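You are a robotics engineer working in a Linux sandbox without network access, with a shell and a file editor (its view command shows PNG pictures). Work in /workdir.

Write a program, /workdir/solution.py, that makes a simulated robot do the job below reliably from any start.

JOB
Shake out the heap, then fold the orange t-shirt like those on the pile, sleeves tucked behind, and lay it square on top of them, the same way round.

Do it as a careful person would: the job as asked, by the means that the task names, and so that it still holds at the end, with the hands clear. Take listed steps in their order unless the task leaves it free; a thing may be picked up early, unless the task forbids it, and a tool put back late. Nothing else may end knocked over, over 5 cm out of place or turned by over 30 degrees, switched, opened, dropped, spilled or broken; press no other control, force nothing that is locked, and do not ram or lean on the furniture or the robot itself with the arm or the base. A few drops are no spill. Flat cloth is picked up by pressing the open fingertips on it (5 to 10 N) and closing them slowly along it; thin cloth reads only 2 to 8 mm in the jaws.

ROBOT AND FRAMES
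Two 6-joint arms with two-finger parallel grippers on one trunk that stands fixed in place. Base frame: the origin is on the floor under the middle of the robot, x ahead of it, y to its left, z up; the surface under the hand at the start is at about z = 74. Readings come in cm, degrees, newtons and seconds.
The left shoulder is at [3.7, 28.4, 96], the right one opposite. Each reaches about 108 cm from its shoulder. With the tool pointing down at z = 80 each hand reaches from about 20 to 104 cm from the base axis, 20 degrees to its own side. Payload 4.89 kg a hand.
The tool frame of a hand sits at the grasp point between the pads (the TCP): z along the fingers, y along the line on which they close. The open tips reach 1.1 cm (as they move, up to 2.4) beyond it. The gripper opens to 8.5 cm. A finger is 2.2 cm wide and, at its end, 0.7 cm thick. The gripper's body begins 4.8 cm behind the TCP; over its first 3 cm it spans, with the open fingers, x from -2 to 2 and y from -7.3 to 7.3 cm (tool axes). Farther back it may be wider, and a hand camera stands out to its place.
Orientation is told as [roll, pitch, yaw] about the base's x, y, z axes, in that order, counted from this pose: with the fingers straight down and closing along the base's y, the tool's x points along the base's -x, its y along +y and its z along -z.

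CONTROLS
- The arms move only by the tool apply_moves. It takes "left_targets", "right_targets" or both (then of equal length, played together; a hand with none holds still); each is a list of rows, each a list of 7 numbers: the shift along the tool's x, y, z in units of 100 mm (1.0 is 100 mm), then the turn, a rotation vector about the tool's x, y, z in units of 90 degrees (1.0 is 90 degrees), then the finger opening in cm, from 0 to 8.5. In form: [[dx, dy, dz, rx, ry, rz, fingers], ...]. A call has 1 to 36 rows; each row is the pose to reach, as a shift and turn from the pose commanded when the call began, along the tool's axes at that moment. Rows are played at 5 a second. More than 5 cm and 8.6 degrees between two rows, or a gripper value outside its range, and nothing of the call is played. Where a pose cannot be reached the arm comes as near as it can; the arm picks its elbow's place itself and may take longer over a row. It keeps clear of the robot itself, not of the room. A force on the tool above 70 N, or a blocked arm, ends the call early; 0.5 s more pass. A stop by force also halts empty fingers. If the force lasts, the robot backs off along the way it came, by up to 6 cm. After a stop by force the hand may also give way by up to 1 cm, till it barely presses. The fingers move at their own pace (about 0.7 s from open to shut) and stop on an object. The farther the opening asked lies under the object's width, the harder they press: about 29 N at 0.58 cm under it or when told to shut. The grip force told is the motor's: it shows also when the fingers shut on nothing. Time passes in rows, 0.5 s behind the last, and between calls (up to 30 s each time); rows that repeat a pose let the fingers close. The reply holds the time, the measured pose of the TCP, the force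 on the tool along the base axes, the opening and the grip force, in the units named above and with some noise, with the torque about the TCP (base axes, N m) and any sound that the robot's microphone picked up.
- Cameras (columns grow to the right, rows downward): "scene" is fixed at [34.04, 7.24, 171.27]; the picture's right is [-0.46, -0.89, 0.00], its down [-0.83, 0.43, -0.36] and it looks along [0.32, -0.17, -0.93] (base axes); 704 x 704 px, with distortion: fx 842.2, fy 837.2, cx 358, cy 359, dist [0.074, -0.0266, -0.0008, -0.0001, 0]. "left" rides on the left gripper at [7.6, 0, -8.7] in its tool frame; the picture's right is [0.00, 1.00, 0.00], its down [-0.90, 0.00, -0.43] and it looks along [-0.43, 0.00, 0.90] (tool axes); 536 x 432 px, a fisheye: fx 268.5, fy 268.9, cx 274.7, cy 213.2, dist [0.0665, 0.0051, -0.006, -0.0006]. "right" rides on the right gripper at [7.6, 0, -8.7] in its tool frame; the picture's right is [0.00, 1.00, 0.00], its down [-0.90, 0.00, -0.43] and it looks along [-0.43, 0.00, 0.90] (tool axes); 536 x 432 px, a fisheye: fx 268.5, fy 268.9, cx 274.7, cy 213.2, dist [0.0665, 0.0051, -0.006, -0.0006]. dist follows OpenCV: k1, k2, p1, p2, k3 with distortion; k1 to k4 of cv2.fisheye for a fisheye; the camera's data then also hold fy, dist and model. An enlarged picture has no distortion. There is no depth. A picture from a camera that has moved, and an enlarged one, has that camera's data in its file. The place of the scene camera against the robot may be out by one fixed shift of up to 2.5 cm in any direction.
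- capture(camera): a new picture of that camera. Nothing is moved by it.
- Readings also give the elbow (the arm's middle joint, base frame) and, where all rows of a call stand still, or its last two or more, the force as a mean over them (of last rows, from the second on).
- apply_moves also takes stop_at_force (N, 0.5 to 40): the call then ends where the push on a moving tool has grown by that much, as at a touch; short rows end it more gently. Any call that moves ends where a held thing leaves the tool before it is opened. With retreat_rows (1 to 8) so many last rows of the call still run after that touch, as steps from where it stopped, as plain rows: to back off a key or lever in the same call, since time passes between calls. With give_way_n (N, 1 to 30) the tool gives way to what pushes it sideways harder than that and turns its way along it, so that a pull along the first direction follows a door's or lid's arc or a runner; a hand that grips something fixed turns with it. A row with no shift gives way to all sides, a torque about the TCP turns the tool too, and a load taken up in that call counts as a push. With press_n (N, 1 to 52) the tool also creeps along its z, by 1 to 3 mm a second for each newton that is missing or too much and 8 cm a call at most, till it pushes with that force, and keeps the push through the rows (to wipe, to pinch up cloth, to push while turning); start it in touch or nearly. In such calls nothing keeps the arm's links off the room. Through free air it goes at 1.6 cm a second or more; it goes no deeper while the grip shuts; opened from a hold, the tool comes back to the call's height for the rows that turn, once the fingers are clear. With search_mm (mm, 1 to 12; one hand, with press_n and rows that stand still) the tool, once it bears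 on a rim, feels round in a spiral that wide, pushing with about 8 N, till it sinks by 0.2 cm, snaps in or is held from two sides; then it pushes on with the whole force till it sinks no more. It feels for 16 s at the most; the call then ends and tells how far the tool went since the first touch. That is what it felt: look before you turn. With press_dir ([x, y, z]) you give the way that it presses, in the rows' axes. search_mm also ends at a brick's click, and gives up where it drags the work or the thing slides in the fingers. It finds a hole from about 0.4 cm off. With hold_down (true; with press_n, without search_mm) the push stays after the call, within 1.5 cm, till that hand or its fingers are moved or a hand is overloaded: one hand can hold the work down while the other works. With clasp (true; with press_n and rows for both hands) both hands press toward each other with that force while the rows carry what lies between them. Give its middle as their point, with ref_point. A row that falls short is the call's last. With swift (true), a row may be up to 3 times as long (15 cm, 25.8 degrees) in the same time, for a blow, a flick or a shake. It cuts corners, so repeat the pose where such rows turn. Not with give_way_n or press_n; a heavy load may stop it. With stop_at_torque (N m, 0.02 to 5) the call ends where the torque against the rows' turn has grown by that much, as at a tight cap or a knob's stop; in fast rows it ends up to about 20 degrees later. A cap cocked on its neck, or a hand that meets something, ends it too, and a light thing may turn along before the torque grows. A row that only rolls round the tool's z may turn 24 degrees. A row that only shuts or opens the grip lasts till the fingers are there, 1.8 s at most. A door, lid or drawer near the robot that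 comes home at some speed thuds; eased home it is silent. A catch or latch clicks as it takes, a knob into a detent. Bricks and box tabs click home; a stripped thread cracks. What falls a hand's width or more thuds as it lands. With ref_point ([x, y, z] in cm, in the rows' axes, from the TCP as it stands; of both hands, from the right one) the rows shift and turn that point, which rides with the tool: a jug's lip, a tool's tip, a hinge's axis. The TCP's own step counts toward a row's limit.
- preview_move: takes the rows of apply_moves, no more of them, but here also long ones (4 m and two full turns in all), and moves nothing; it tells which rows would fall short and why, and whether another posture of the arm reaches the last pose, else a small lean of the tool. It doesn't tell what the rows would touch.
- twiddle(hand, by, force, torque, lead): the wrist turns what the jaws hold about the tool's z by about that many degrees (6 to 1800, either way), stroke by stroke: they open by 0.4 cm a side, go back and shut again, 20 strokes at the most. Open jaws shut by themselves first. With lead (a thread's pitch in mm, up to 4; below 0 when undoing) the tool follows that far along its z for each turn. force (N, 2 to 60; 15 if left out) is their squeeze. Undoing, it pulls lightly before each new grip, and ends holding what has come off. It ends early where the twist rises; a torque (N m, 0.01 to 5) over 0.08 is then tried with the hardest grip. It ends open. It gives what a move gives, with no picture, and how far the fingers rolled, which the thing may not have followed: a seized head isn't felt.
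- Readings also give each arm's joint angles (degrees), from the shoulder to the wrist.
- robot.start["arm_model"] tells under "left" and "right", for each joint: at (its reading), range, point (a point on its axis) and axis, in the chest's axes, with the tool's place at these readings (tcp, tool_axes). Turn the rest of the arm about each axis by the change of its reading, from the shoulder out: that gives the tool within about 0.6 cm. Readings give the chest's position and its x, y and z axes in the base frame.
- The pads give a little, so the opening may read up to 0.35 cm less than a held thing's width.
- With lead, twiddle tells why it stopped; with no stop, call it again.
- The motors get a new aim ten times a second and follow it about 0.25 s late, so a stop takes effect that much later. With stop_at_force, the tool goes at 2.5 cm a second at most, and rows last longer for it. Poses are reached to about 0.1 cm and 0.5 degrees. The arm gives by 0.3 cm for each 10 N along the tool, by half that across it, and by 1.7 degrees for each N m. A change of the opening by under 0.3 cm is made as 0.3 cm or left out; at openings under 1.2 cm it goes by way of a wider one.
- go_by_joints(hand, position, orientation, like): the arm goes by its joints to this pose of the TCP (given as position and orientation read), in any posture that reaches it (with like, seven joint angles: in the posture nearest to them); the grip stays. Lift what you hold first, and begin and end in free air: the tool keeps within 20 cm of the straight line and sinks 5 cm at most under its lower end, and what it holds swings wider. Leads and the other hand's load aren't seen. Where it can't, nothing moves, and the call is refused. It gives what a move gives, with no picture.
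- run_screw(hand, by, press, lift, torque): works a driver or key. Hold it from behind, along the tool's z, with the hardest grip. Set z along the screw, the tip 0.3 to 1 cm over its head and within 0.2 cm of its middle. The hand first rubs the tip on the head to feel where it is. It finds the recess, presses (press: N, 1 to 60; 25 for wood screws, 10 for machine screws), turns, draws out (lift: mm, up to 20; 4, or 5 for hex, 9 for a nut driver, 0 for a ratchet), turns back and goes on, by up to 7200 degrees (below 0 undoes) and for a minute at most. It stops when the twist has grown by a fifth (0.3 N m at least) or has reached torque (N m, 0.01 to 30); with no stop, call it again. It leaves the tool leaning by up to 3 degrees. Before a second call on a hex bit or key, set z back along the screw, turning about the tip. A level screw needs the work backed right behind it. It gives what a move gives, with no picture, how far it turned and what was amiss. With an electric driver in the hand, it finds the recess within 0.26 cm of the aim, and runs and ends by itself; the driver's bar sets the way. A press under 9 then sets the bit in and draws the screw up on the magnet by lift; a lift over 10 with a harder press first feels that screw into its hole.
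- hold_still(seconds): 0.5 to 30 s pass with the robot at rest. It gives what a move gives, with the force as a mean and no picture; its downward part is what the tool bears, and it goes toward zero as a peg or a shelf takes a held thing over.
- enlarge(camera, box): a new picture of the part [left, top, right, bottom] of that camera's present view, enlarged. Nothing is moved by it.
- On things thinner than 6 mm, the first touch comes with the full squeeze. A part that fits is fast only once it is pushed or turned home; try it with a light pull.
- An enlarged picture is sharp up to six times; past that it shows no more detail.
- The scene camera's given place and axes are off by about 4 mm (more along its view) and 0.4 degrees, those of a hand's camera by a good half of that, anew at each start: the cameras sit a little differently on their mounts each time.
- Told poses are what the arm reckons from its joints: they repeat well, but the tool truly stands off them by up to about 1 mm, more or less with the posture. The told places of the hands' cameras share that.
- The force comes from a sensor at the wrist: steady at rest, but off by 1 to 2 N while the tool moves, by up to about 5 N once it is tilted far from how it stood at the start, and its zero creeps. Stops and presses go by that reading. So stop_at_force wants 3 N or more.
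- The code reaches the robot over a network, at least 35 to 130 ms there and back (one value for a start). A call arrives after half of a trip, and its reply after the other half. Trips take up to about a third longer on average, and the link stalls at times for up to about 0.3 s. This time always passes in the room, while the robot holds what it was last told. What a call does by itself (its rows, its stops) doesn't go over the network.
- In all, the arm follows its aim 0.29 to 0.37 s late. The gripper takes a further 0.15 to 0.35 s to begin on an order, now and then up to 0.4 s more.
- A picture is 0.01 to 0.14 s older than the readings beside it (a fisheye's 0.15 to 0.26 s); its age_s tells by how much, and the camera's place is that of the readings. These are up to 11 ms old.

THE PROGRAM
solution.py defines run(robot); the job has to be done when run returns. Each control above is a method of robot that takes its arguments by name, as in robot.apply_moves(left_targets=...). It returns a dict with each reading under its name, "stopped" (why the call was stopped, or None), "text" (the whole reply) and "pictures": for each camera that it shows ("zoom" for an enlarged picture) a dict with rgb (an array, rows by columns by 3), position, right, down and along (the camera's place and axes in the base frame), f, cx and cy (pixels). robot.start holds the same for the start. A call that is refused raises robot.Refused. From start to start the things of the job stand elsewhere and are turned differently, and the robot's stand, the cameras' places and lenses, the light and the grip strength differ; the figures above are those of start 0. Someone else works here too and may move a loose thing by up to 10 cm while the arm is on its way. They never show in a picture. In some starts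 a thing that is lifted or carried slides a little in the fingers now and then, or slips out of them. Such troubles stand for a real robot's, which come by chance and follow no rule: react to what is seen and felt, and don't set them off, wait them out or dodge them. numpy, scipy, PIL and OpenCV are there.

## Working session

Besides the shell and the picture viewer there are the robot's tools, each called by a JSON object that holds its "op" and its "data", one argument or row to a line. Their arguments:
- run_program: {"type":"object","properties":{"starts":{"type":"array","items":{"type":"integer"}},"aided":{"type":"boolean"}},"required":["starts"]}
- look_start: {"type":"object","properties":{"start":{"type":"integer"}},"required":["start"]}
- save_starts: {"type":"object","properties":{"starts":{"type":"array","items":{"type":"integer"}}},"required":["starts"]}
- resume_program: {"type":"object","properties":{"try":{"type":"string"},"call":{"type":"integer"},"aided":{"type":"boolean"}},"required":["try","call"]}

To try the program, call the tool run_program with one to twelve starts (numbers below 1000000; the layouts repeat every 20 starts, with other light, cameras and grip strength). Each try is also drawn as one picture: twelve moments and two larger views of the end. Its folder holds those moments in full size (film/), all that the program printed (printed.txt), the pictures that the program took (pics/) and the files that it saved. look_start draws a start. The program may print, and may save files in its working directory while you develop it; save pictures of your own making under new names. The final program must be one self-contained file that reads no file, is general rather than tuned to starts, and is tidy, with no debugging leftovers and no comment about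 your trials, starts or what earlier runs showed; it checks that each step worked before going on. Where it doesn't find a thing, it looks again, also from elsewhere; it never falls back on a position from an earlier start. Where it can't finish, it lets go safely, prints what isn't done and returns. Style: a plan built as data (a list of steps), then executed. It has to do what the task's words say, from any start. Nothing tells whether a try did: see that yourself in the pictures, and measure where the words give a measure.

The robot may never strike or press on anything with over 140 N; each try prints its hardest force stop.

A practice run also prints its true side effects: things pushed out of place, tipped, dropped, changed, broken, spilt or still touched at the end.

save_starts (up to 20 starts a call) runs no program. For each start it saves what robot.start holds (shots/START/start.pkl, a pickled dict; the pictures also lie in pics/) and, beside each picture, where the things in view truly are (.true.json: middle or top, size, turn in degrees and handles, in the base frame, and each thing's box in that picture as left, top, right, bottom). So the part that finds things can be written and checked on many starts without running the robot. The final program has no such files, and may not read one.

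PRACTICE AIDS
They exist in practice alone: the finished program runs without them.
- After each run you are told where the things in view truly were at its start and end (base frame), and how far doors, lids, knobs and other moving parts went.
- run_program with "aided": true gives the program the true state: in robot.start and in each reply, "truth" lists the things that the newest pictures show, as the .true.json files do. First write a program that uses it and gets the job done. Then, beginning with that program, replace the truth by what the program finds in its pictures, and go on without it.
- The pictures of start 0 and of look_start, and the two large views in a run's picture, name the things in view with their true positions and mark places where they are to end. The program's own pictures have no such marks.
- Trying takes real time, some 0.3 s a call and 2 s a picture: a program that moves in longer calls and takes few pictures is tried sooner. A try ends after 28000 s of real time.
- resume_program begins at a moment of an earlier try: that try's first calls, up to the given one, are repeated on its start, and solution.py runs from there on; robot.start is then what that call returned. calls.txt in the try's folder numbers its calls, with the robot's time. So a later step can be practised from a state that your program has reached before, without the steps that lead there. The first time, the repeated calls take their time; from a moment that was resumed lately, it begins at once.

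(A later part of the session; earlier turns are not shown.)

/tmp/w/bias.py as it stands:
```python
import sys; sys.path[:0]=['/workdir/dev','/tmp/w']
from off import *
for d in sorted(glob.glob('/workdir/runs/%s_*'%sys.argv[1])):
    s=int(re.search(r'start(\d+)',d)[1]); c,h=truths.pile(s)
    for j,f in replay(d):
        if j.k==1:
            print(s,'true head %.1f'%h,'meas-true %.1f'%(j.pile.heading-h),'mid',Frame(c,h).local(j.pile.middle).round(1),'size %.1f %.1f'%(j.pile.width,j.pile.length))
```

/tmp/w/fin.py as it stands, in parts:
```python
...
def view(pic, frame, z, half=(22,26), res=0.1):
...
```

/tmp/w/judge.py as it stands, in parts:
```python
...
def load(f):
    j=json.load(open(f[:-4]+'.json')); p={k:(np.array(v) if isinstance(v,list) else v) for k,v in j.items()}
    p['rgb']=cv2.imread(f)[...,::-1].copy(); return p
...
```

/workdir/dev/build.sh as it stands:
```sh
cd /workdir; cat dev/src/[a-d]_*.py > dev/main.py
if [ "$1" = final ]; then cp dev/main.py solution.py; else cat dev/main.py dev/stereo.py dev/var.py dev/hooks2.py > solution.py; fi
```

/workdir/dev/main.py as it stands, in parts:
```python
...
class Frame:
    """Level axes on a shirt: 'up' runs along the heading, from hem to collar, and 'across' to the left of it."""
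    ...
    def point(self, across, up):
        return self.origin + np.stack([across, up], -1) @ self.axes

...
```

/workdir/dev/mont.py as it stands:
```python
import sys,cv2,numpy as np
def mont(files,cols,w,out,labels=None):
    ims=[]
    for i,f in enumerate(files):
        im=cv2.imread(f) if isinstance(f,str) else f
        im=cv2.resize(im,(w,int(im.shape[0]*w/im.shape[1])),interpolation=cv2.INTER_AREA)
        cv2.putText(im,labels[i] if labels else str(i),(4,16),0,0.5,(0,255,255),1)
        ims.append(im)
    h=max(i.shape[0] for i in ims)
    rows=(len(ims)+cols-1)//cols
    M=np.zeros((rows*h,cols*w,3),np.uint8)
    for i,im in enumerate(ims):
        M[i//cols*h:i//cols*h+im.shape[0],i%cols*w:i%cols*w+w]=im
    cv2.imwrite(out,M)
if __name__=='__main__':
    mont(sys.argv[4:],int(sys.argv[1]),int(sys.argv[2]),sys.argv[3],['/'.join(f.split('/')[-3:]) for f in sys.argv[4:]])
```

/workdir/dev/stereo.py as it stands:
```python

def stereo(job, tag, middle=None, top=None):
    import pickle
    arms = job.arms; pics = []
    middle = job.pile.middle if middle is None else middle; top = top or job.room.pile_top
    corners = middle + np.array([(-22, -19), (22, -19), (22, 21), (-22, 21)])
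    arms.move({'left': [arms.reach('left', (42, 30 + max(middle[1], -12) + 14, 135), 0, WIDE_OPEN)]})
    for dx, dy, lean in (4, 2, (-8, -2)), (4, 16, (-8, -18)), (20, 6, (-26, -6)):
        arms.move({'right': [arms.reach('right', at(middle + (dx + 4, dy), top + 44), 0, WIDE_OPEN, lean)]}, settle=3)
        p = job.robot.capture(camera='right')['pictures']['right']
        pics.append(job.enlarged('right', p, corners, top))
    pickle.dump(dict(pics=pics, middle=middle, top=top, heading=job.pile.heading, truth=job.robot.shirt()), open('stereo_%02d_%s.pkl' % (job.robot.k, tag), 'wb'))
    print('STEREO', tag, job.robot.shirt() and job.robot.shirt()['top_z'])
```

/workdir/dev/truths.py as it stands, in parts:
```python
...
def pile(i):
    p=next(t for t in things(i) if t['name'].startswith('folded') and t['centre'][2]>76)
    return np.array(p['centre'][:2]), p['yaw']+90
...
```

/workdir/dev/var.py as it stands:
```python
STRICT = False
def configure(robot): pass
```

```bash
cd /workdir; grep -v '^ *$' runs/050_start226/printed.txt | tail -16 | cut -c1-250; sh dev/build.sh final; cp -r dev/src dev/src_v051; awk 'length>120' solution.py; grep -n -i 'truth\|pickle\|open(' solution.py; python3 -c "import solution; print(len(solution.PLAN))"
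```

```text
PILE [ 45.57 -45.29] Box(origin=array([ 27.67341764, -44.27724097]), heading=np.float64(-3.2531401790086667), width=np.float64(27.750113841825403), length=np.float64(35.8479839094266)) Room(near=np.float64(22.5), far=np.float64(102.75), wall=np.float
   #14 rows 7 t 116.5 +2.2 real 1 L [41.9, 18.0, 144.0] [0, -8, 0] o8.53 F[-0.3, 0.3, 0.9] R [41.8, -18.0, 144.1] [0, -8, 0] o8.53 F[-0.2, -0.3, -0.2]  
LOOK 1 survey call 17 area 915.5 ([[41.0, -9.6, 76.1], [53.6, -8.0, 75.3], [75.2, 21.5, 77.8], [44.0, -2.3, 78.1]], [58.1, 23.5, 74.2], 0.27, 80.8)
STEP pull the shirt open call 17 t 116.5
   #18 rows 16 t 120.8 +4.3 real 2 L [77.1, 29.8, 83.7] [0, 0, -50] o5.00 F[-0.3, 0.1, 0.2] R [43.7, -10.8, 83.6] [0, 0, -42] o5.04 F[0.7, 0.0, -0.2]  
   #19 rows 2 t 124.2 +3.4 real 14 L [77.0, 29.7, 76.8] [0, 0, -50] o5.00 F[-0.1, 0.1, 2.7] R [43.8, -10.8, 76.7] [0, 0, -42] o5.04 F[0.0, -0.2, 0.6] {'stop_at_force': 20} 
   #20 rows 8 t 127.1 +2.9 real 20 L [77.0, 29.6, 77.0] [0, 0, -50] o0.58 F[-1.9, 0.4, 7.5] R [44.0, -10.7, 76.8] [1, 0, -42] o0.32 F[0.4, 2.3, 8.7] {'press_n': 7} 
   #21 rows 20 t 132.0 +4.9 real 35 L [90.7, 29.9, 145.9] [0, -61, -11] o0.50 F[0.2, 1.1, 2.6] R [90.9, -19.8, 145.4] [31, -61, -21] o0.29 F[1.2, 0.7, -1.1]  
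   #22 rows 23 t 137.2 +5.2 real 29 L [90.6, 40.1, 145.8] [0, -61, -11] o0.58 F[0.0, -0.6, 2.4] R [90.9, -29.9, 145.4] [31, -61, -21] o0.32 F[1.4, 2.0, -1.2] {'stop_at_force': 3} stopped in row 23 (right hand): the force on the tool changed by as muc
   #23 rows 8 t 139.5 +2.3 real 12 L [90.6, 40.1, 145.8] [0, -61, -11] o0.58 F[-0.3, -0.5, 2.0] R [90.8, -29.9, 145.4] [31, -61, -21] o0.32 F[0.9, 2.0, -1.1] {'swift': True} 
   #24 rows 21 t 144.3 +4.8 real 32 L [29.3, 43.1, 77.9] [-4, 20, -11] o0.58 F[1.2, -2.4, 1.3] R [29.0, -25.6, 77.8] [-4, 7, -3] o0.32 F[0.7, 0.6, 0.5]  
   #25 rows 7 t 147.2 +2.9 real 14 L [32.0, 43.2, 88.3] [-4, 20, -12] o4.36 F[-0.3, -0.9, -0.2] R [30.0, -25.2, 88.8] [-4, 8, -3] o4.32 F[-0.1, -0.2, -0.3]  
   #26 rows 16 t 151.1 +3.9 real 3 L [41.8, 18.0, 144.0] [0, -8, 0] o8.53 F[-0.4, 0.6, 1.0] R [42.0, -18.1, 144.0] [0, -8, 0] o8.53 F[-0.3, 0.2, -0.2]  
LOOK 2 openup call 29 area 1686.5625 ([[26.2, -26.5, 74.7], [56.2, -1.3, 74.6], [36.1, 42.8, 76.6], [64.3, 9.0, 74.1]], [40.7, 38.1, 74.2], 0.49, 78.8)
The shirt lies folded on the pile.
..........
11
```

{"op": "run_program", "data": {
  "starts": [220,225,227,229,232,233,236,239,246,258],
  "aided": false
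}}

```text
start 220: the program ran to its end; ended at 1708 s after 660 calls; force stops 0; side effects: none; picture: runs/051_start220/film.png
truly, at the start (base frame, cm): orange t-shirt middle [58.2, -6.7, 78.4], its own corners (two of the hem, then the upper outer ends) [[48.8, -7.6, 74.4], [59.2, -4.9, 74.2], [50.1, -19.3, 75.2], [51.3, -0.8, 74.1]], the middle of its top edge [69.1, -9.9, 74.5], 12% lying open; folded orange t-shirt middle [50.4, -45.7, 76.9], turned -88.0 degrees; folded orange t-shirt middle [52.0, -45.1, 74.9], turned -90.0 degrees
truly, at the end (base frame, cm): orange t-shirt middle [49.8, -47.7, 79.1], its own corners (two of the hem, then the upper outer ends) [[62.7, -45.4, 78.1], [60.5, -52.3, 78.5], [54.1, -40.9, 78.0], [55.0, -47.5, 79.7]], the middle of its top edge [67.5, -45.1, 78.3], 28% lying open
Could not see that it lies square on the pile: it does not lie square on the pile
Could not draw it to the pile's edge: it lies askew over the pile
Could not lay it flat and face up: something is in the hand's way
Could not draw it to the pile's edge: it lies askew over the pile
The shirt lies folded on the pile.

start 225: the program ran to its end; ended at 735 s after 287 calls; force stops 0; side effects: none; picture: runs/051_start225/film.png
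truly, at the start (base frame, cm): orange t-shirt middle [59.8, -13.8, 79.4], its own corners (two of the hem, then the upper outer ends) [[68.0, -17.8, 74.2], [65.5, -16.0, 74.2], [68.6, -9.0, 76.6], [67.5, -9.7, 74.1]], the middle of its top edge [56.8, -12.8, 82.7], 10% lying open; folded orange t-shirt middle [47.6, -44.6, 76.9], turned -75.0 degrees; folded orange t-shirt middle [48.8, -43.5, 74.9], turned -78.0 degrees
truly, at the end (base frame, cm): orange t-shirt middle [46.8, -45.5, 79.2], its own corners (two of the hem, then the upper outer ends) [[43.6, -36.0, 78.3], [60.3, -48.6, 78.3], [53.3, -39.1, 78.0], [53.8, -40.7, 78.9]], the middle of its top edge [63.7, -39.7, 78.1], 28% lying open
Could not tuck the left side and sleeve behind and lay the shirt down: something is in the hand's way
While letting go: the arms cannot follow their way
The shirt lies folded on the pile.

start 227: the program ran to its end; ended at 849 s after 314 calls; force stops 0; side effects: none; picture: runs/051_start227/film.png
truly, at the start (base frame, cm): orange t-shirt middle [53.2, -14.2, 79.4], its own corners (two of the hem, then the upper outer ends) [[45.0, -10.2, 74.2], [47.5, -12.0, 74.2], [44.4, -19.0, 76.6], [45.5, -18.3, 74.1]], the middle of its top edge [56.2, -15.2, 82.7], 10% lying open; white shirt tub middle [79.1, -49.5, 78.2], turned -88.0 degrees; folded orange t-shirt middle [41.3, -49.3, 76.9], turned -93.0 degrees; folded orange t-shirt middle [43.0, -49.4, 74.9], turned -95.0 degrees
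truly, at the end (base frame, cm): orange t-shirt middle [40.0, -48.6, 79.2], its own corners (two of the hem, then the upper outer ends) [[52.4, -48.2, 78.5], [52.0, -52.2, 78.4], [45.6, -50.5, 79.7], [46.3, -46.6, 78.8]], the middle of its top edge [57.2, -49.5, 78.1], 27% lying open
Could not see that it lies square on the pile: it does not lie square on the pile
The shirt lies folded on the pile.

start 229: the program ran to its end; ended at 308 s after 117 calls; force stops 0; side effects: none; picture: runs/051_start229/film.png
truly, at the start (base frame, cm): orange t-shirt middle [54.8, -13.8, 79.4], its own corners (two of the hem, then the upper outer ends) [[63.0, -17.7, 74.2], [60.5, -15.9, 74.2], [63.6, -8.9, 76.6], [62.5, -9.7, 74.1]], the middle of its top edge [51.8, -12.8, 82.7], 10% lying open; folded orange t-shirt middle [41.1, -46.8, 76.9], turned -90.0 degrees; folded orange t-shirt middle [42.8, -46.4, 74.9], turned -93.0 degrees; white shirt tub middle [80.8, -49.4, 78.2], turned -82.0 degrees
truly, at the end (base frame, cm): orange t-shirt middle [38.5, -47.8, 79.2], its own corners (two of the hem, then the upper outer ends) [[39.1, -36.0, 78.3], [48.8, -51.6, 79.3], [40.9, -44.4, 78.6], [46.7, -44.8, 79.8]], the middle of its top edge [56.9, -46.6, 78.1], 28% lying open
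The shirt lies folded on the pile.

start 232: the program ran to its end; ended at 403 s after 148 calls; force stops 0; side effects: none; picture: runs/051_start232/film.png
truly, at the start (base frame, cm): orange t-shirt middle [58.3, -19.2, 79.4], its own corners (two of the hem, then the upper outer ends) [[50.0, -15.2, 74.2], [52.5, -17.0, 74.2], [49.4, -24.0, 76.6], [50.5, -23.3, 74.1]], the middle of its top edge [61.2, -20.1, 82.7], 10% lying open; folded orange t-shirt middle [45.6, -52.0, 76.9], turned -98.0 degrees; folded orange t-shirt middle [47.2, -52.0, 74.9], turned -101.0 degrees
truly, at the end (base frame, cm): orange t-shirt middle [44.2, -52.2, 78.9], its own corners (two of the hem, then the upper outer ends) [[55.7, -52.8, 78.1], [54.0, -58.7, 78.4], [51.5, -47.8, 78.0], [48.9, -54.8, 78.4]], the middle of its top edge [63.0, -53.3, 78.1], 29% lying open
The shirt lies folded on the pile.

start 233: the program ran to its end; ended at 438 s after 160 calls; force stops 0; side effects: none; picture: runs/051_start233/film.png
truly, at the start (base frame, cm): orange t-shirt middle [53.2, -6.7, 78.4], its own corners (two of the hem, then the upper outer ends) [[43.8, -7.6, 74.4], [54.2, -4.9, 74.2], [45.1, -19.3, 75.2], [46.3, -0.8, 74.1]], the middle of its top edge [64.1, -9.9, 74.5], 12% lying open; folded orange t-shirt middle [41.2, -43.3, 76.9], turned -89.0 degrees; folded orange t-shirt middle [42.9, -42.8, 74.9], turned -91.0 degrees
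truly, at the end (base frame, cm): orange t-shirt middle [40.6, -42.8, 79.0], its own corners (two of the hem, then the upper outer ends) [[53.5, -41.3, 78.1], [50.1, -49.3, 78.7], [46.8, -39.0, 78.2], [50.1, -42.6, 78.2]], the middle of its top edge [58.4, -41.8, 78.4], 30% lying open
The shirt lies folded on the pile.

start 236: the program ran to its end; ended at 436 s after 164 calls; force stops 0; side effects: none; picture: runs/051_start236/film.png
truly, at the start (base frame, cm): orange t-shirt middle [53.3, -24.2, 79.4], its own corners (two of the hem, then the upper outer ends) [[45.0, -20.2, 74.2], [47.5, -22.0, 74.2], [44.4, -29.0, 76.6], [45.5, -28.3, 74.1]], the middle of its top edge [56.2, -25.1, 82.7], 10% lying open; folded orange t-shirt middle [44.2, -58.3, 76.9], turned -94.0 degrees; folded orange t-shirt middle [45.8, -58.4, 74.9], turned -96.0 degrees
truly, at the end (base frame, cm): orange t-shirt middle [42.9, -58.2, 79.0], its own corners (two of the hem, then the upper outer ends) [[54.9, -59.3, 78.3], [53.4, -61.0, 78.6], [49.3, -52.2, 78.0], [50.6, -59.4, 78.5]], the middle of its top edge [60.7, -58.8, 78.1], 27% lying open
The shirt lies folded on the pile.

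start 239: the program ran to its end; ended at 1130 s after 428 calls; force stops 0; side effects: none; picture: runs/051_start239/film.png
truly, at the start (base frame, cm): orange t-shirt middle [53.2, -21.7, 78.4], its own corners (two of the hem, then the upper outer ends) [[43.8, -22.5, 74.4], [54.3, -19.9, 74.2], [45.2, -34.3, 75.2], [46.3, -15.8, 74.1]], the middle of its top edge [64.1, -24.9, 74.5], 12% lying open; folded orange t-shirt middle [43.8, -59.8, 76.9], turned -88.0 degrees; folded orange t-shirt middle [45.4, -59.2, 74.9], turned -90.0 degrees; white shirt tub middle [83.6, -57.9, 78.2], turned -94.0 degrees
truly, at the end (base frame, cm): orange t-shirt middle [43.1, -59.6, 79.2], its own corners (two of the hem, then the upper outer ends) [[54.8, -59.9, 78.4], [56.3, -62.8, 78.3], [47.8, -58.5, 78.6], [51.9, -53.8, 78.0]], the middle of its top edge [59.1, -57.8, 78.1], 26% lying open
Could not see that it lies square on the pile: it is not smooth
Could not see that it lies square on the pile: it has not the pile's size
The shirt lies folded on the pile.

start 246: the program ran to its end; ended at 389 s after 148 calls; force stops 0; side effects: none; picture: runs/051_start246/film.png
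truly, at the start (base frame, cm): orange t-shirt middle [59.8, -13.8, 79.4], its own corners (two of the hem, then the upper outer ends) [[68.0, -17.7, 74.2], [65.5, -15.9, 74.2], [68.6, -8.9, 76.6], [67.5, -9.7, 74.1]], the middle of its top edge [56.8, -12.8, 82.7], 10% lying open; folded orange t-shirt middle [45.6, -45.0, 76.9], turned -92.0 degrees; folded orange t-shirt middle [47.3, -44.9, 74.9], turned -95.0 degrees
truly, at the end (base frame, cm): orange t-shirt middle [44.8, -45.6, 79.2], its own corners (two of the hem, then the upper outer ends) [[56.5, -45.3, 78.1], [54.6, -52.7, 78.4], [49.9, -42.2, 79.3], [52.1, -42.0, 78.0]], the middle of its top edge [62.4, -44.6, 78.1], 28% lying open
The shirt lies folded on the pile.

start 258: the program ran to its end; ended at 396 s after 150 calls; force stops 0; side effects: none; picture: runs/051_start258/film.png
truly, at the start (base frame, cm): orange t-shirt middle [64.9, -21.2, 78.4], its own corners (two of the hem, then the upper outer ends) [[74.2, -20.4, 74.4], [63.8, -23.1, 74.2], [72.9, -8.7, 75.2], [71.7, -27.2, 74.1]], the middle of its top edge [53.9, -18.1, 74.5], 12% lying open; folded orange t-shirt middle [53.3, -51.6, 76.9], turned -99.0 degrees; folded orange t-shirt middle [54.8, -51.5, 74.9], turned -102.0 degrees
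truly, at the end (base frame, cm): orange t-shirt middle [50.0, -52.4, 79.2], its own corners (two of the hem, then the upper outer ends) [[59.2, -51.6, 78.9], [63.1, -59.6, 78.6], [51.2, -54.5, 79.1], [56.4, -49.0, 78.7]], the middle of its top edge [68.1, -53.3, 78.1], 28% lying open
The shirt lies folded on the pile.
```

```bash
cd /workdir; cmp solution.py runs/051_start258/solution.py && echo same; python3 /tmp/w/judge.py 051; python3 /tmp/w/off0.py 051 | grep -v 'table depth' | cut -c1-150
```

```text
same
220 left -1.6..-1.0 right -0.2..1.4 near -1.5..-0.4 far 0.0 | box 28.0 x 36.7 turn 2.7 out 0.7 crease 0.4
225 left -1.2..0.3 right -0.3..1.5 near -1.9..-1.1 far 0.4 | box 28.5 x 36.6 turn -2.9 out 1.0 crease 1.2
227 left -0.1..1.3 right -1.6..-0.3 near -1.2..0.3 far -1.0 | box 27.6 x 36.3 turn -2.0 out 0.6 crease 1.3
229 left -0.7..-0.0 right -0.8..0.7 near -1.2..0.2 far -0.7 | box 27.9 x 36.5 turn 1.3 out 0.7 crease 0.7
232 left -1.6..-1.1 right 0.3..2.8 near -1.0..-0.6 far 0.9 | box 28.6 x 37.1 turn 2.6 out 0.9 crease 0.3
233 left -0.9..0.2 right 0.8..1.1 near -2.0..-0.2 far 0.1 | box 28.9 x 36.7 turn -1.2 out 0.5 crease 0.2
236 left -0.5..0.4 right -0.9..-0.4 near -1.1..-0.6 far -0.3 | box 27.8 x 36.3 turn 0.1 out 0.7 crease 0.6
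239 left -0.9..-0.1 right -1.6..-1.0 near -1.8..-1.4 far -1.3 | box 26.7 x 34.6 turn -1.5 out 0.3 crease 0.9
246 left -1.7..-0.5 right -0.3..0.5 near -2.0..-1.3 far -0.2 | box 27.7 x 35.7 turn -0.7 out 0.4 crease 0.4
258 left -0.9..-0.1 right -0.5..0.9 near -1.1..-0.1 far -1.5 | box 28.5 x 35.7 turn 0.9 out 0.5 crease 0.6
051_start220
   231 mid [0.6 0. ] turn 1.4 box 35.3 x 36.1 stack 35.5 x 36.3 bare 2.5 L/R/N/F [6.7 1.8 0.1 0.1] span [8.5 0.4]
   239 mid [0.6 0. ] turn 1.1 box 35.2 x 35.9 stack 35.2 x 36.2 bare 0.5 L/R/N/F [ 6.7  1.8 -0.1  0.1] span [8.5 0.2]
   248 mid [ 0.6 -0. ] turn 0.5 box 35.0 x 35.9 stack 35.0 x 35.9 bare 0.5 L/R/N/F [6.7 1.8 0.1 0.1] span [8.5 0.2]
   258 mid [0.3 0.5] turn 0.8 box 26.7 x 35.7 stack 27.8 x 35.9 bare 2.0 L/R/N/F [-0.8  2.5  0.5 -0.4] span [2.  0.3]
   267 mid [0.2 0.7] turn 1.7 box 26.7 x 35.9 stack 28.0 x 36.2 bare 2.1 L/R/N/F [-0.8  2.   0.7 -0.2] span [1.4 0.8]
   279 mid [0.2 0.7] turn 1.9 box 26.9 x 35.9 stack 27.7 x 35.9 bare 2.1 L/R/N/F [-0.8  2.   0.7 -0.2] span [1.4 0.5]
   400 mid [-0.7 -1.3] turn -6.2 box 35.2 x 35.9 stack 35.2 x 35.9 bare 2.1 L/R/N/F [ 6.7  1.3  2.1 -0.6] span [8.  1.6]
   582 mid [-0.2 -1.6] turn -5.7 box 34.7 x 36.9 stack 34.7 x 37.1 bare 1.0 L/R/N/F [ 6.7  0.5  2.7 -0.3] span [7.2 2.6]
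   705 mid [-0.4 -0.4] turn -1.5 box 35.5 x 37.1 stack 35.5 x 37.1 bare 0.5 L/R/N/F [6.7 1.6 0.2 0.4] span [8.3 0.7]
   715 mid [-0.2  0.6] turn -0.4 box 27.8 x 36.2 stack 27.8 x 36.5 bare 1.0 L/R/N/F [-0.7  1.6 -0.5  0.6] span [1.1 0.4]
   723 mid [-0.2  0.5] turn -0.2 box 28.0 x 36.6 stack 28.0 x 36.7 bare 1.0 L/R/N/F [-0.7  1.4 -0.3  0.8] span [1.1 0.5]
051_start225
   177 mid [-1.   0.3] turn -1.1 box 36.6 x 37.4 stack 36.6 x 37.4 bare 0.5 L/R/N/F [ 6.7  1.8 -0.8  1.2] span [8.5 0.4]
   315 mid [-0.7  0.4] turn -2.4 box 36.4 x 36.9 stack 36.4 x 37.2 bare 1.0 L/R/N/F [ 6.7  1.3 -0.8  0.9] span [8.1 0.3]
   325 mid [0.7 0.5] turn -3.4 box 28.4 x 36.6 stack 28.4 x 36.7 bare 1.4 L/R/N/F [ 0.4  0.5 -0.9  0.3] span [ 0.9 -0.3]
   334 mid [0.5 0.6] turn -3.5 box 28.5 x 36.7 stack 28.5 x 36.7 bare 1.5 L/R/N/F [ 0.1  0.7 -0.9  0.5] span [ 0.8 -0.4]
051_start227
   164 mid [-1.4 -1.1] turn -0.6 box 34.4 x 35.6 stack 34.4 x 35.8 bare 1.0 L/R/N/F [ 6.7 -0.2 -0.1 -0.8] span [ 6.5 -0.7]
   175 mid [ 0.3 -0.4] turn -0.7 box 28.4 x 36.0 stack 28.3 x 36.2 bare 1.1 L/R/N/F [ 2.5 -0.7  0.3 -0.7] span [ 1.7 -0.3]
   184 mid [ 0.2 -0.4] turn -0.1 box 28.6 x 36.0 stack 28.6 x 36.2 bare 1.0 L/R/N/F [ 2.2 -0.8  0.2 -0.7] span [ 1.5 -0.3]
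   196 mid [ 0.2 -0.4] turn -0.4 box 28.8 x 36.0 stack 28.8 x 36.3 bare 1.0 L/R/N/F [ 2.2 -0.8  0.2 -0.7] span [ 1.5 -0.3]
   345 mid [-1.1 -1.1] turn -1.4 box 34.3 x 36.1 stack 34.3 x 36.1 bare 1.0 L/R/N/F [ 6.7  1.   0.4 -0.4] span [7.7 0.1]
   355 mid [ 0.5 -0.7] turn -2.0 box 27.4 x 36.5 stack 27.6 x 36.3 bare 2.0 L/R/N/F [ 1.  -0.3  0.1 -0.2] span [ 0.9 -0.1]
   364 mid [ 0.3 -0.8] turn -2.0 box 27.6 x 36.4 stack 27.7 x 36.3 bare 1.8 L/R/N/F [ 0.7 -0.1  0.2 -0.2] span [0.7 0. ]
051_start229
   128 mid [-0.5 -0.8] turn -0.7 box 35.4 x 36.5 stack 35.4 x 36.5 bare 0.5 L/R/N/F [6.7 1.4 0.2 0.1] span [8.1 0.5]
   139 mid [ 0.2 -0.6] turn -2.9 box 27.9 x 36.7 stack 27.9 x 36.8 bare 1.6 L/R/N/F [-0.1  1.   0.4 -0.2] span [0.9 0.4]
   149 mid [-0.2 -0.2] turn -3.2 box 27.9 x 36.9 stack 27.9 x 36.8 bare 1.8 L/R/N/F [-0.4  1.2  0.1  0. ] span [0.9 0.2]
051_start232
   164 mid [-0.9 -1. ] turn -1.7 box 35.7 x 37.0 stack 35.7 x 37.2 bare 0.5 L/R/N/F [ 6.7  0.8  1.6 -0.3] span [7.5 1.5]
   174 mid [0.4 0.4] turn 1.9 box 28.4 x 37.1 stack 28.6 x 37.1 bare 1.5 L/R/N/F [-0.3  1.4 -0.1  1.2] span [2.3 1.3]
   184 mid [0.5 0.4] turn 2.2 box 28.7 x 37.5 stack 28.6 x 37.1 bare 1.5 L/R/N/F [-0.3  1.3 -0.2  1.4] span [2.4 1.2]
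051_start233
   178 mid [-1.9 -0.1] turn 0.4 box 36.2 x 36.8 stack 36.2 x 37.0 bare 0.5 L/R/N/F [ 6.7  1.6 -0.7  0.6] span [8.3 0.2]
   189 mid [0.7 0.1] turn 1.4 box 28.7 x 36.4 stack 28.7 x 36.7 bare 0.5 L/R/N/F [ 1.2  0.3 -0.1  0.3] span [1.5 0.4]
   198 mid [0.6 0. ] turn 0.3 box 28.9 x 36.7 stack 28.9 x 36.7 bare 0.5 L/R/N/F [ 0.9  0.4 -0.1  0.6] span [1.3 0.4]
051_start236
   164 mid [2.3 0.2] turn 1.6 box 33.7 x 36.8 stack 34.5 x 37.4 bare 1.6 L/R/N/F [ 6.7 -0.6  0.1  0.7] span [6.2 1. ]
   173 mid [ 0.3 -0.2] turn 1.4 box 34.9 x 36.3 stack 35.0 x 36.5 bare 1.5 L/R/N/F [ 6.7  0.2 -0.3  0.3] span [ 6.9 -0. ]
   182 mid [ 0.1 -0.2] turn 0.8 box 34.8 x 36.2 stack 34.8 x 36.4 bare 0.5 L/R/N/F [ 6.7 -0.  -0.4  0.1] span [ 6.7 -0.1]
   192 mid [0.7 0.2] turn -2.5 box 26.7 x 36.7 stack 27.8 x 36.3 bare 2.0 L/R/N/F [ 0.3 -0.1 -0.5  0. ] span [ 0.3 -0.5]
   202 mid [0.7 0.2] turn -2.3 box 27.4 x 36.6 stack 27.8 x 36.4 bare 1.4 L/R/N/F [ 0.1 -0.1 -0.5  0. ] span [-0.  -0.5]
051_start239
   138 mid [ 6.  -0.5] turn 1.6 box 29.5 x 35.5 stack 33.9 x 35.8 bare 6.0 L/R/N/F [ 6.7 -4.4  0.  -0.1] span [ 6.2 -0.1]
   147 mid [-0.4 -0.5] turn 1.9 box 34.2 x 35.1 stack 34.5 x 35.4 bare 1.5 L/R/N/F [ 6.7  0.3 -0.3 -0.2] span [ 7.  -0.2]
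   161 mid [ 0.9 -0.4] turn 1.0 box 26.9 x 35.2 stack 26.9 x 35.4 bare 1.4 L/R/N/F [ 1.3 -0.2 -0.4 -0.6] span [ 1.1 -0.8]
   171 mid [ 1.  -0.5] turn -0.6 box 27.2 x 35.5 stack 27.2 x 35.4 bare 1.4 L/R/N/F [ 1.3 -0.2 -0.2 -0.4] span [ 1.1 -0.6]
   182 mid [ 1.  -0.5] turn -0.5 box 27.2 x 35.5 stack 27.2 x 35.5 bare 1.4 L/R/N/F [ 1.3 -0.2 -0.2 -0.4] span [ 1.1 -0.6]
   294 mid [ 6.1 -1.4] turn -2.6 box 28.2 x 34.8 stack 33.9 x 35.7 bare 6.9 L/R/N/F [ 6.7 -5.6  1.2 -2.1] span [6.2 0.3]
   303 mid [ 0.  -0.6] turn 3.3 box 33.2 x 34.2 stack 33.9 x 34.5 bare 1.4 L/R/N/F [ 6.7 -0.5  0.4 -1.2] span [ 6.2 -0.3]
   316 mid [ 1.1 -0.6] turn 3.4 box 25.4 x 34.5 stack 26.9 x 34.9 bare 1.6 L/R/N/F [ 0.8 -1.5 -0.1 -1.4] span [ 0.3 -1.1]
   325 mid [ 0.9 -0.4] turn 2.5 box 26.2 x 34.7 stack 27.2 x 34.9 bare 1.5 L/R/N/F [ 0.8 -1.5 -0.3 -1.2] span [ 0.3 -1.2]
   336 mid [ 0.8 -0.4] turn 2.6 box 25.9 x 34.7 stack 26.9 x 35.0 bare 1.5 L/R/N/F [ 0.8 -1.5 -0.3 -1.2] span [ 0.3 -1.2]
   457 mid [5.9 0.3] turn -1.2 box 29.7 x 34.4 stack 33.9 x 35.1 bare 5.0 L/R/N/F [ 6.7 -5.  -0.9 -0.1] span [ 6.  -0.7]
   465 mid [-0.  -0.1] turn -0.1 box 34.2 x 34.3 stack 34.2 x 35.1 bare 1.1 L/R/N/F [ 6.7 -0.7 -0.9 -0.4] span [ 6.  -0.8]
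   474 mid [ 1.3 -0.1] turn -0.9 box 26.4 x 34.5 stack 26.7 x 34.6 bare 1.5 L/R/N/F [-0.5 -0.7 -0.8 -0.9] span [-1.2 -1.5]
   483 mid [ 1.5 -0.1] turn 0.5 box 26.7 x 34.7 stack 26.7 x 34.6 bare 1.4 L/R/N/F [-0.3 -0.7 -0.6 -0.7] span [-1.  -1.3]
051_start246
   165 mid [-0.9  0.4] turn -0.5 box 35.2 x 36.2 stack 35.2 x 36.5 bare 1.0 L/R/N/F [ 6.7  0.7 -0.7  0.5] span [7.4 0.1]
   175 mid [0.4 0.8] turn -0.7 box 27.7 x 35.8 stack 27.7 x 35.8 bare 0.5 L/R/N/F [ 0.1  0.4 -0.8  0.3] span [ 0.4 -0.5]
   185 mid [0.4 0.7] turn -0.1 box 27.7 x 35.5 stack 27.7 x 35.7 bare 1.0 L/R/N/F [-0.2  0.5 -0.8  0. ] span [ 0.4 -0.5]
051_start258
   165 mid [-0.6 -1.2] turn 5.2 box 36.5 x 36.1 stack 36.5 x 36.1 bare 1.1 L/R/N/F [ 6.7  2.   1.2 -1.1] span [8.7 0.2]
   176 mid [ 0.1 -0.2] turn 2.9 box 28.5 x 35.6 stack 28.5 x 35.8 bare 1.6 L/R/N/F [-0.4  1.4  0.9 -1. ] span [ 1.  -0.1]
   186 mid [-0.  -0.1] turn 3.3 box 28.5 x 35.4 stack 28.5 x 35.7 bare 1.4 L/R/N/F [-0.5  1.3  0.3 -1. ] span [ 0.9 -0.7]
```

View /tmp/w/a.png

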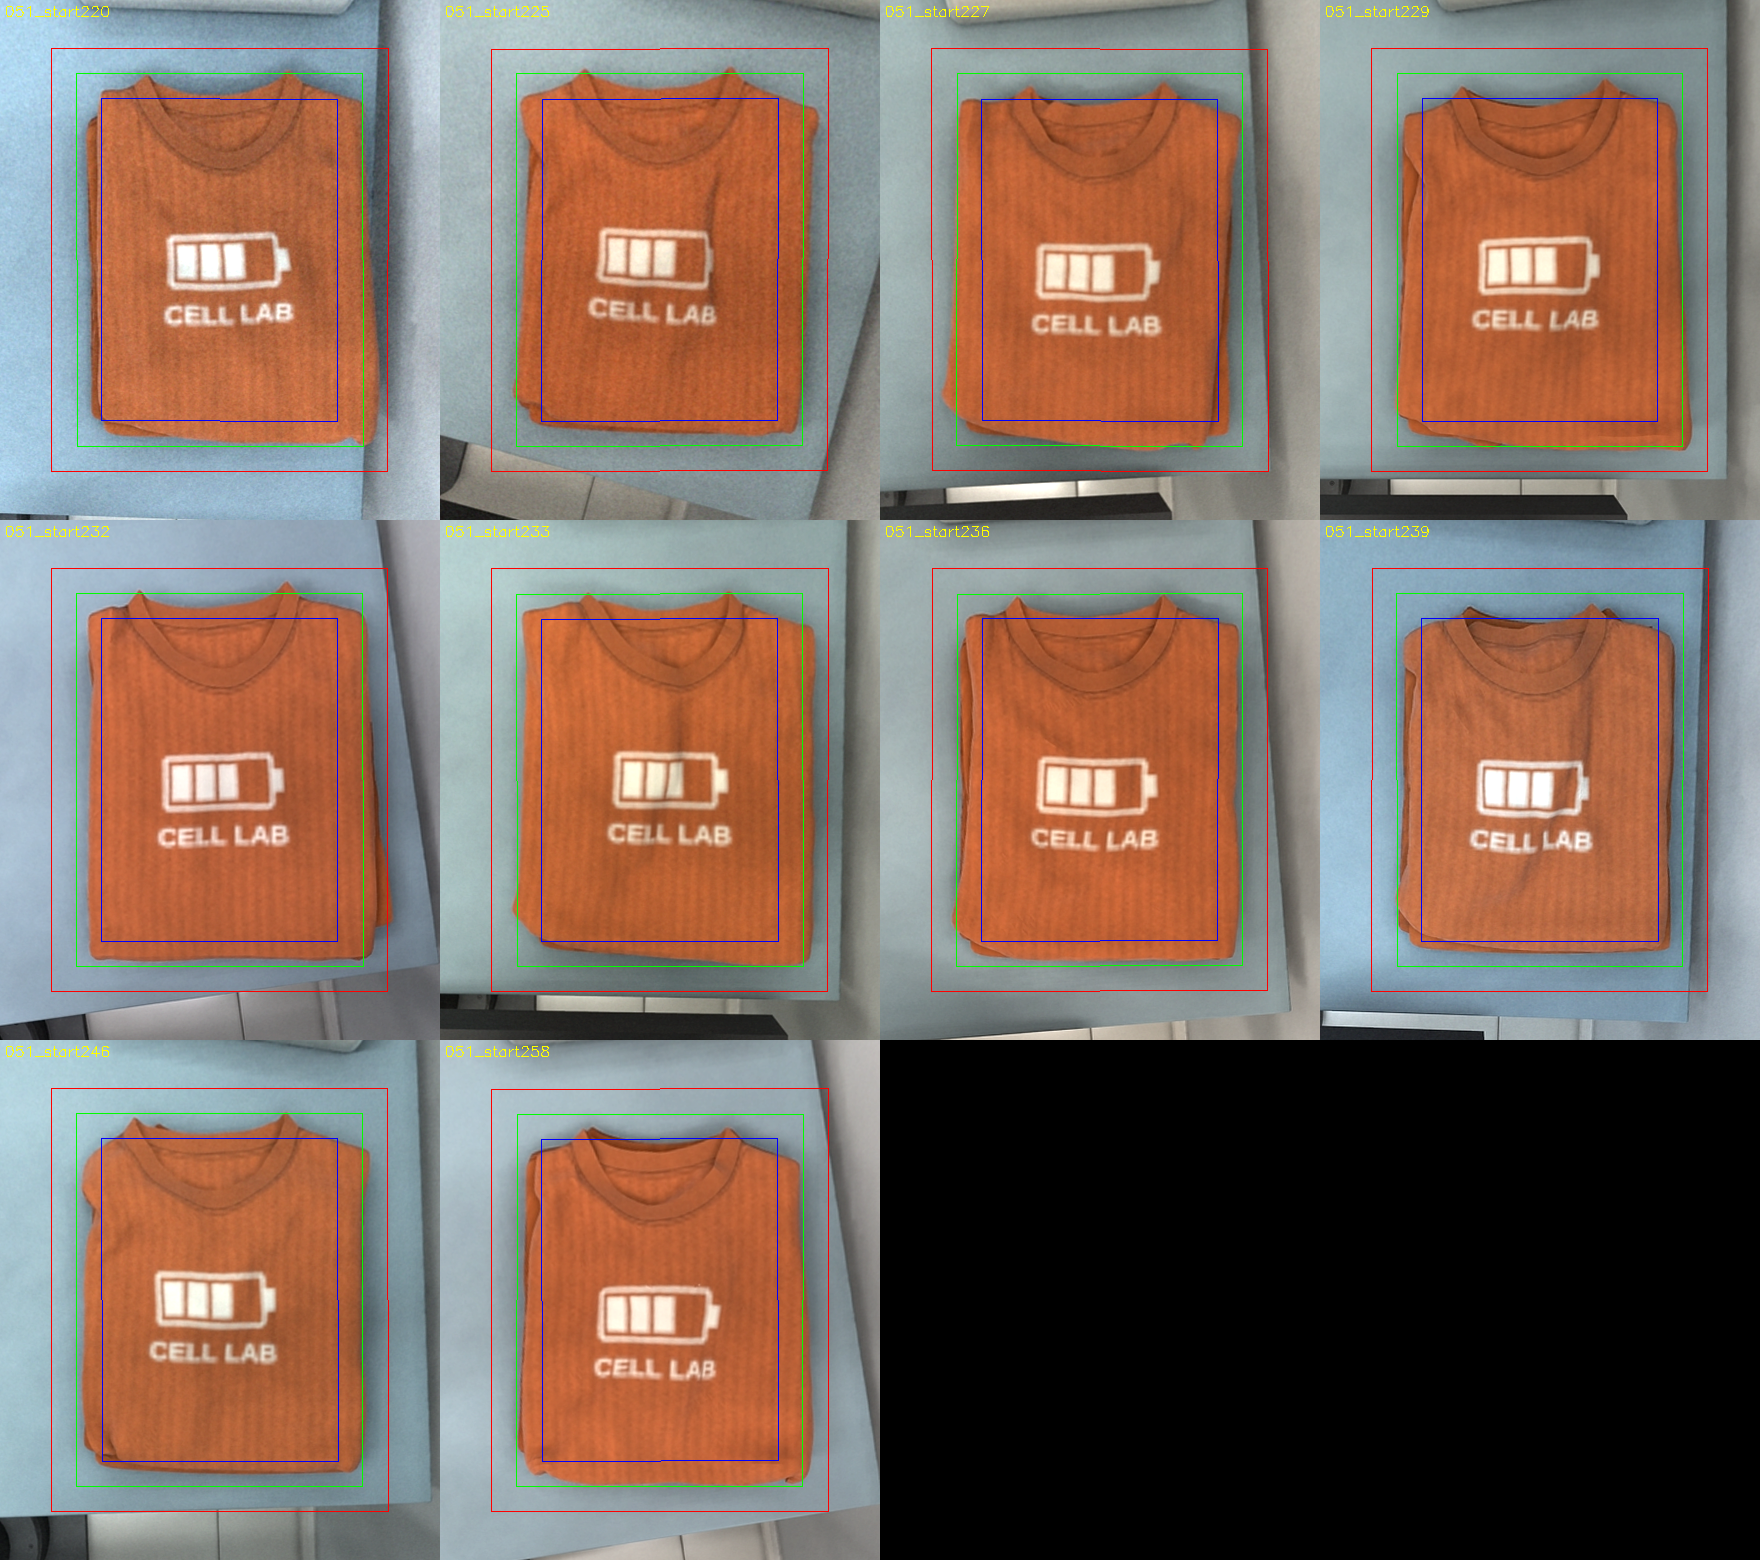

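```bash
cd /workdir; python3 /tmp/w/bias.py 051; ls runs/051_start225/film runs/051_start220/film | tr '\n' ' '; cat > /tmp/w/rej.py <<'E'
import sys; sys.path[:0]=['/workdir/dev','/tmp/w']
from judge import *
ims=[];labs=[]
for s,k in (232,-4),(232,-1),(239,-5),(239,-1):
    f=sorted(glob.glob('/workdir/runs/051_start%d/pics/*zoom.png'%s))[k]
    pic=load(f); c,h=truths.pile(s); fr=Frame(c,h)
    im,P=view(pic,fr,78.8 if k==-1 else 76.9)
    for g,col in (0,(0,255,0)),(2.5,(0,0,255)):
        cv2.polylines(im,[P(fr.point(np.array([1,-1,-1,1])*(14.3+g),np.array([-1,-1,1,1])*(18.6+g)))],True,col,1)
    ims.append(im); labs.append('%d %s'%(s,f[-12:]))
for f in [f for f in sorted(glob.glob('/workdir/runs/051_start225/pics/*.png')) if 177<=int(f.split('/')[-1][:3])][:4]:
    ims.append(cv2.imread(f)); labs.append('225 '+f.split('/')[-1])
mont(ims,4,440,'/tmp/w/a.png',labs)
E
python3 /tmp/w/rej.py
```

```text
220 true head 2.0 meas-true -0.9 mid [ 0.1 -0.5] size 27.7 35.6
220 true head 2.0 meas-true -0.5 mid [-0.2 -0.4] size 27.7 35.7
220 true head 2.0 meas-true -0.5 mid [-0.3 -0.3] size 27.7 35.7
220 true head 2.0 meas-true -0.5 mid [-0.3 -0.3] size 27.7 35.6
225 true head 15.0 meas-true -1.6 mid [-0.3  0.3] size 28.4 36.1
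225 true head 15.0 meas-true -1.6 mid [-0.2  0.3] size 28.3 36.1
227 true head -3.0 meas-true -1.0 mid [ 0.4 -0.4] size 28.0 35.8
227 true head -3.0 meas-true -1.0 mid [ 0.4 -0.4] size 28.0 35.8
229 true head 0.0 meas-true -1.3 mid [ 0.1 -0.4] size 27.9 36.0
232 true head -8.0 meas-true -1.4 mid [-0.5 -0.1] size 28.0 36.0
233 true head 1.0 meas-true -0.9 mid [-0.8 -0.1] size 27.9 35.9
236 true head -4.0 meas-true -0.2 mid [ 0.2 -0.1] size 28.0 36.1
239 true head 2.0 meas-true -1.0 mid [0.2 0. ] size 27.4 35.3
239 true head 2.0 meas-true -1.1 mid [0.2 0.1] size 27.4 35.2
239 true head 2.0 meas-true -1.5 mid [0.1 0.1] size 27.7 35.3
246 true head -2.0 meas-true -1.3 mid [-0.   0.1] size 27.7 35.7
258 true head -9.0 meas-true -1.8 mid [-0. -0.] size 28.0 35.8
runs/051_start220/film: 00_0s.png 01_53s.png 02_100s.png 03_173s.png 04_275s.png 05_384s.png 06_597s.png 07_789s.png 08_974s.png 09_1202s.png 10_1406s.png 11_1708s.png  runs/051_start225/film: 00_0s.png 01_26s.png 02_53s.png 03_99s.png 04_128s.png 05_170s.png 06_218s.png 07_278s.png 08_353s.png 09_487s.png 10_603s.png 11_735s.png 
```

View /tmp/w/a.png

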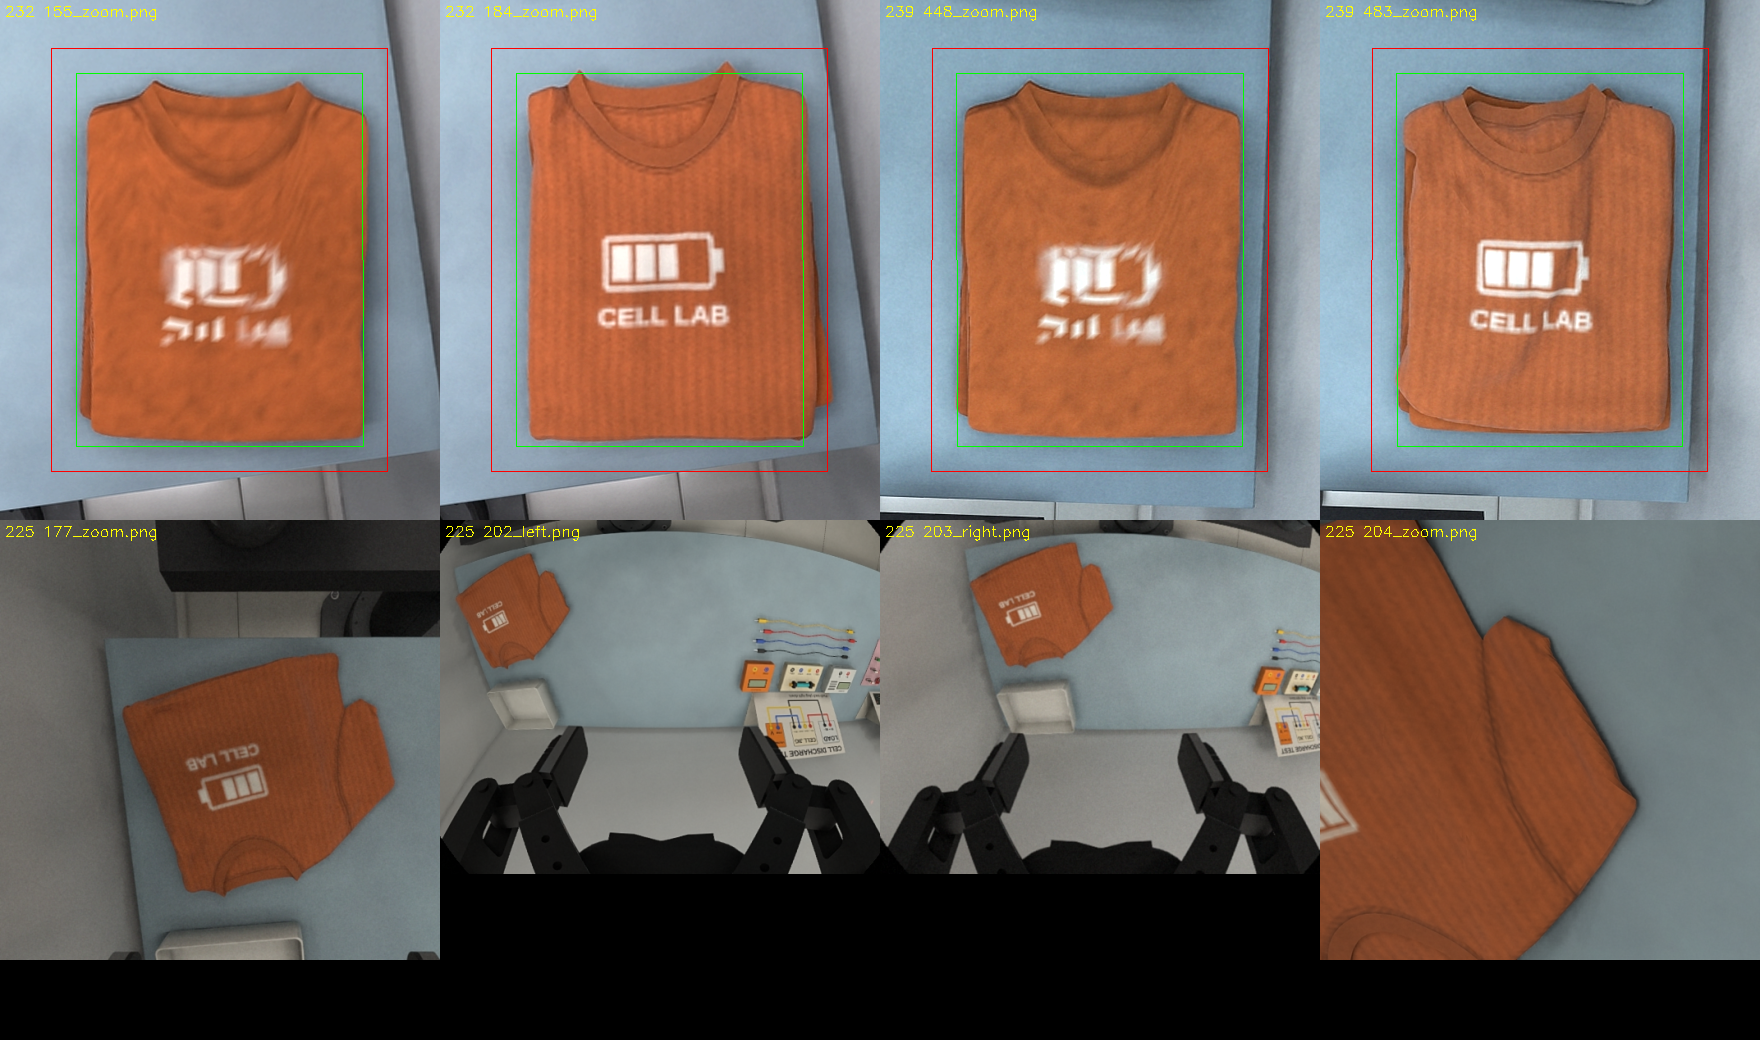

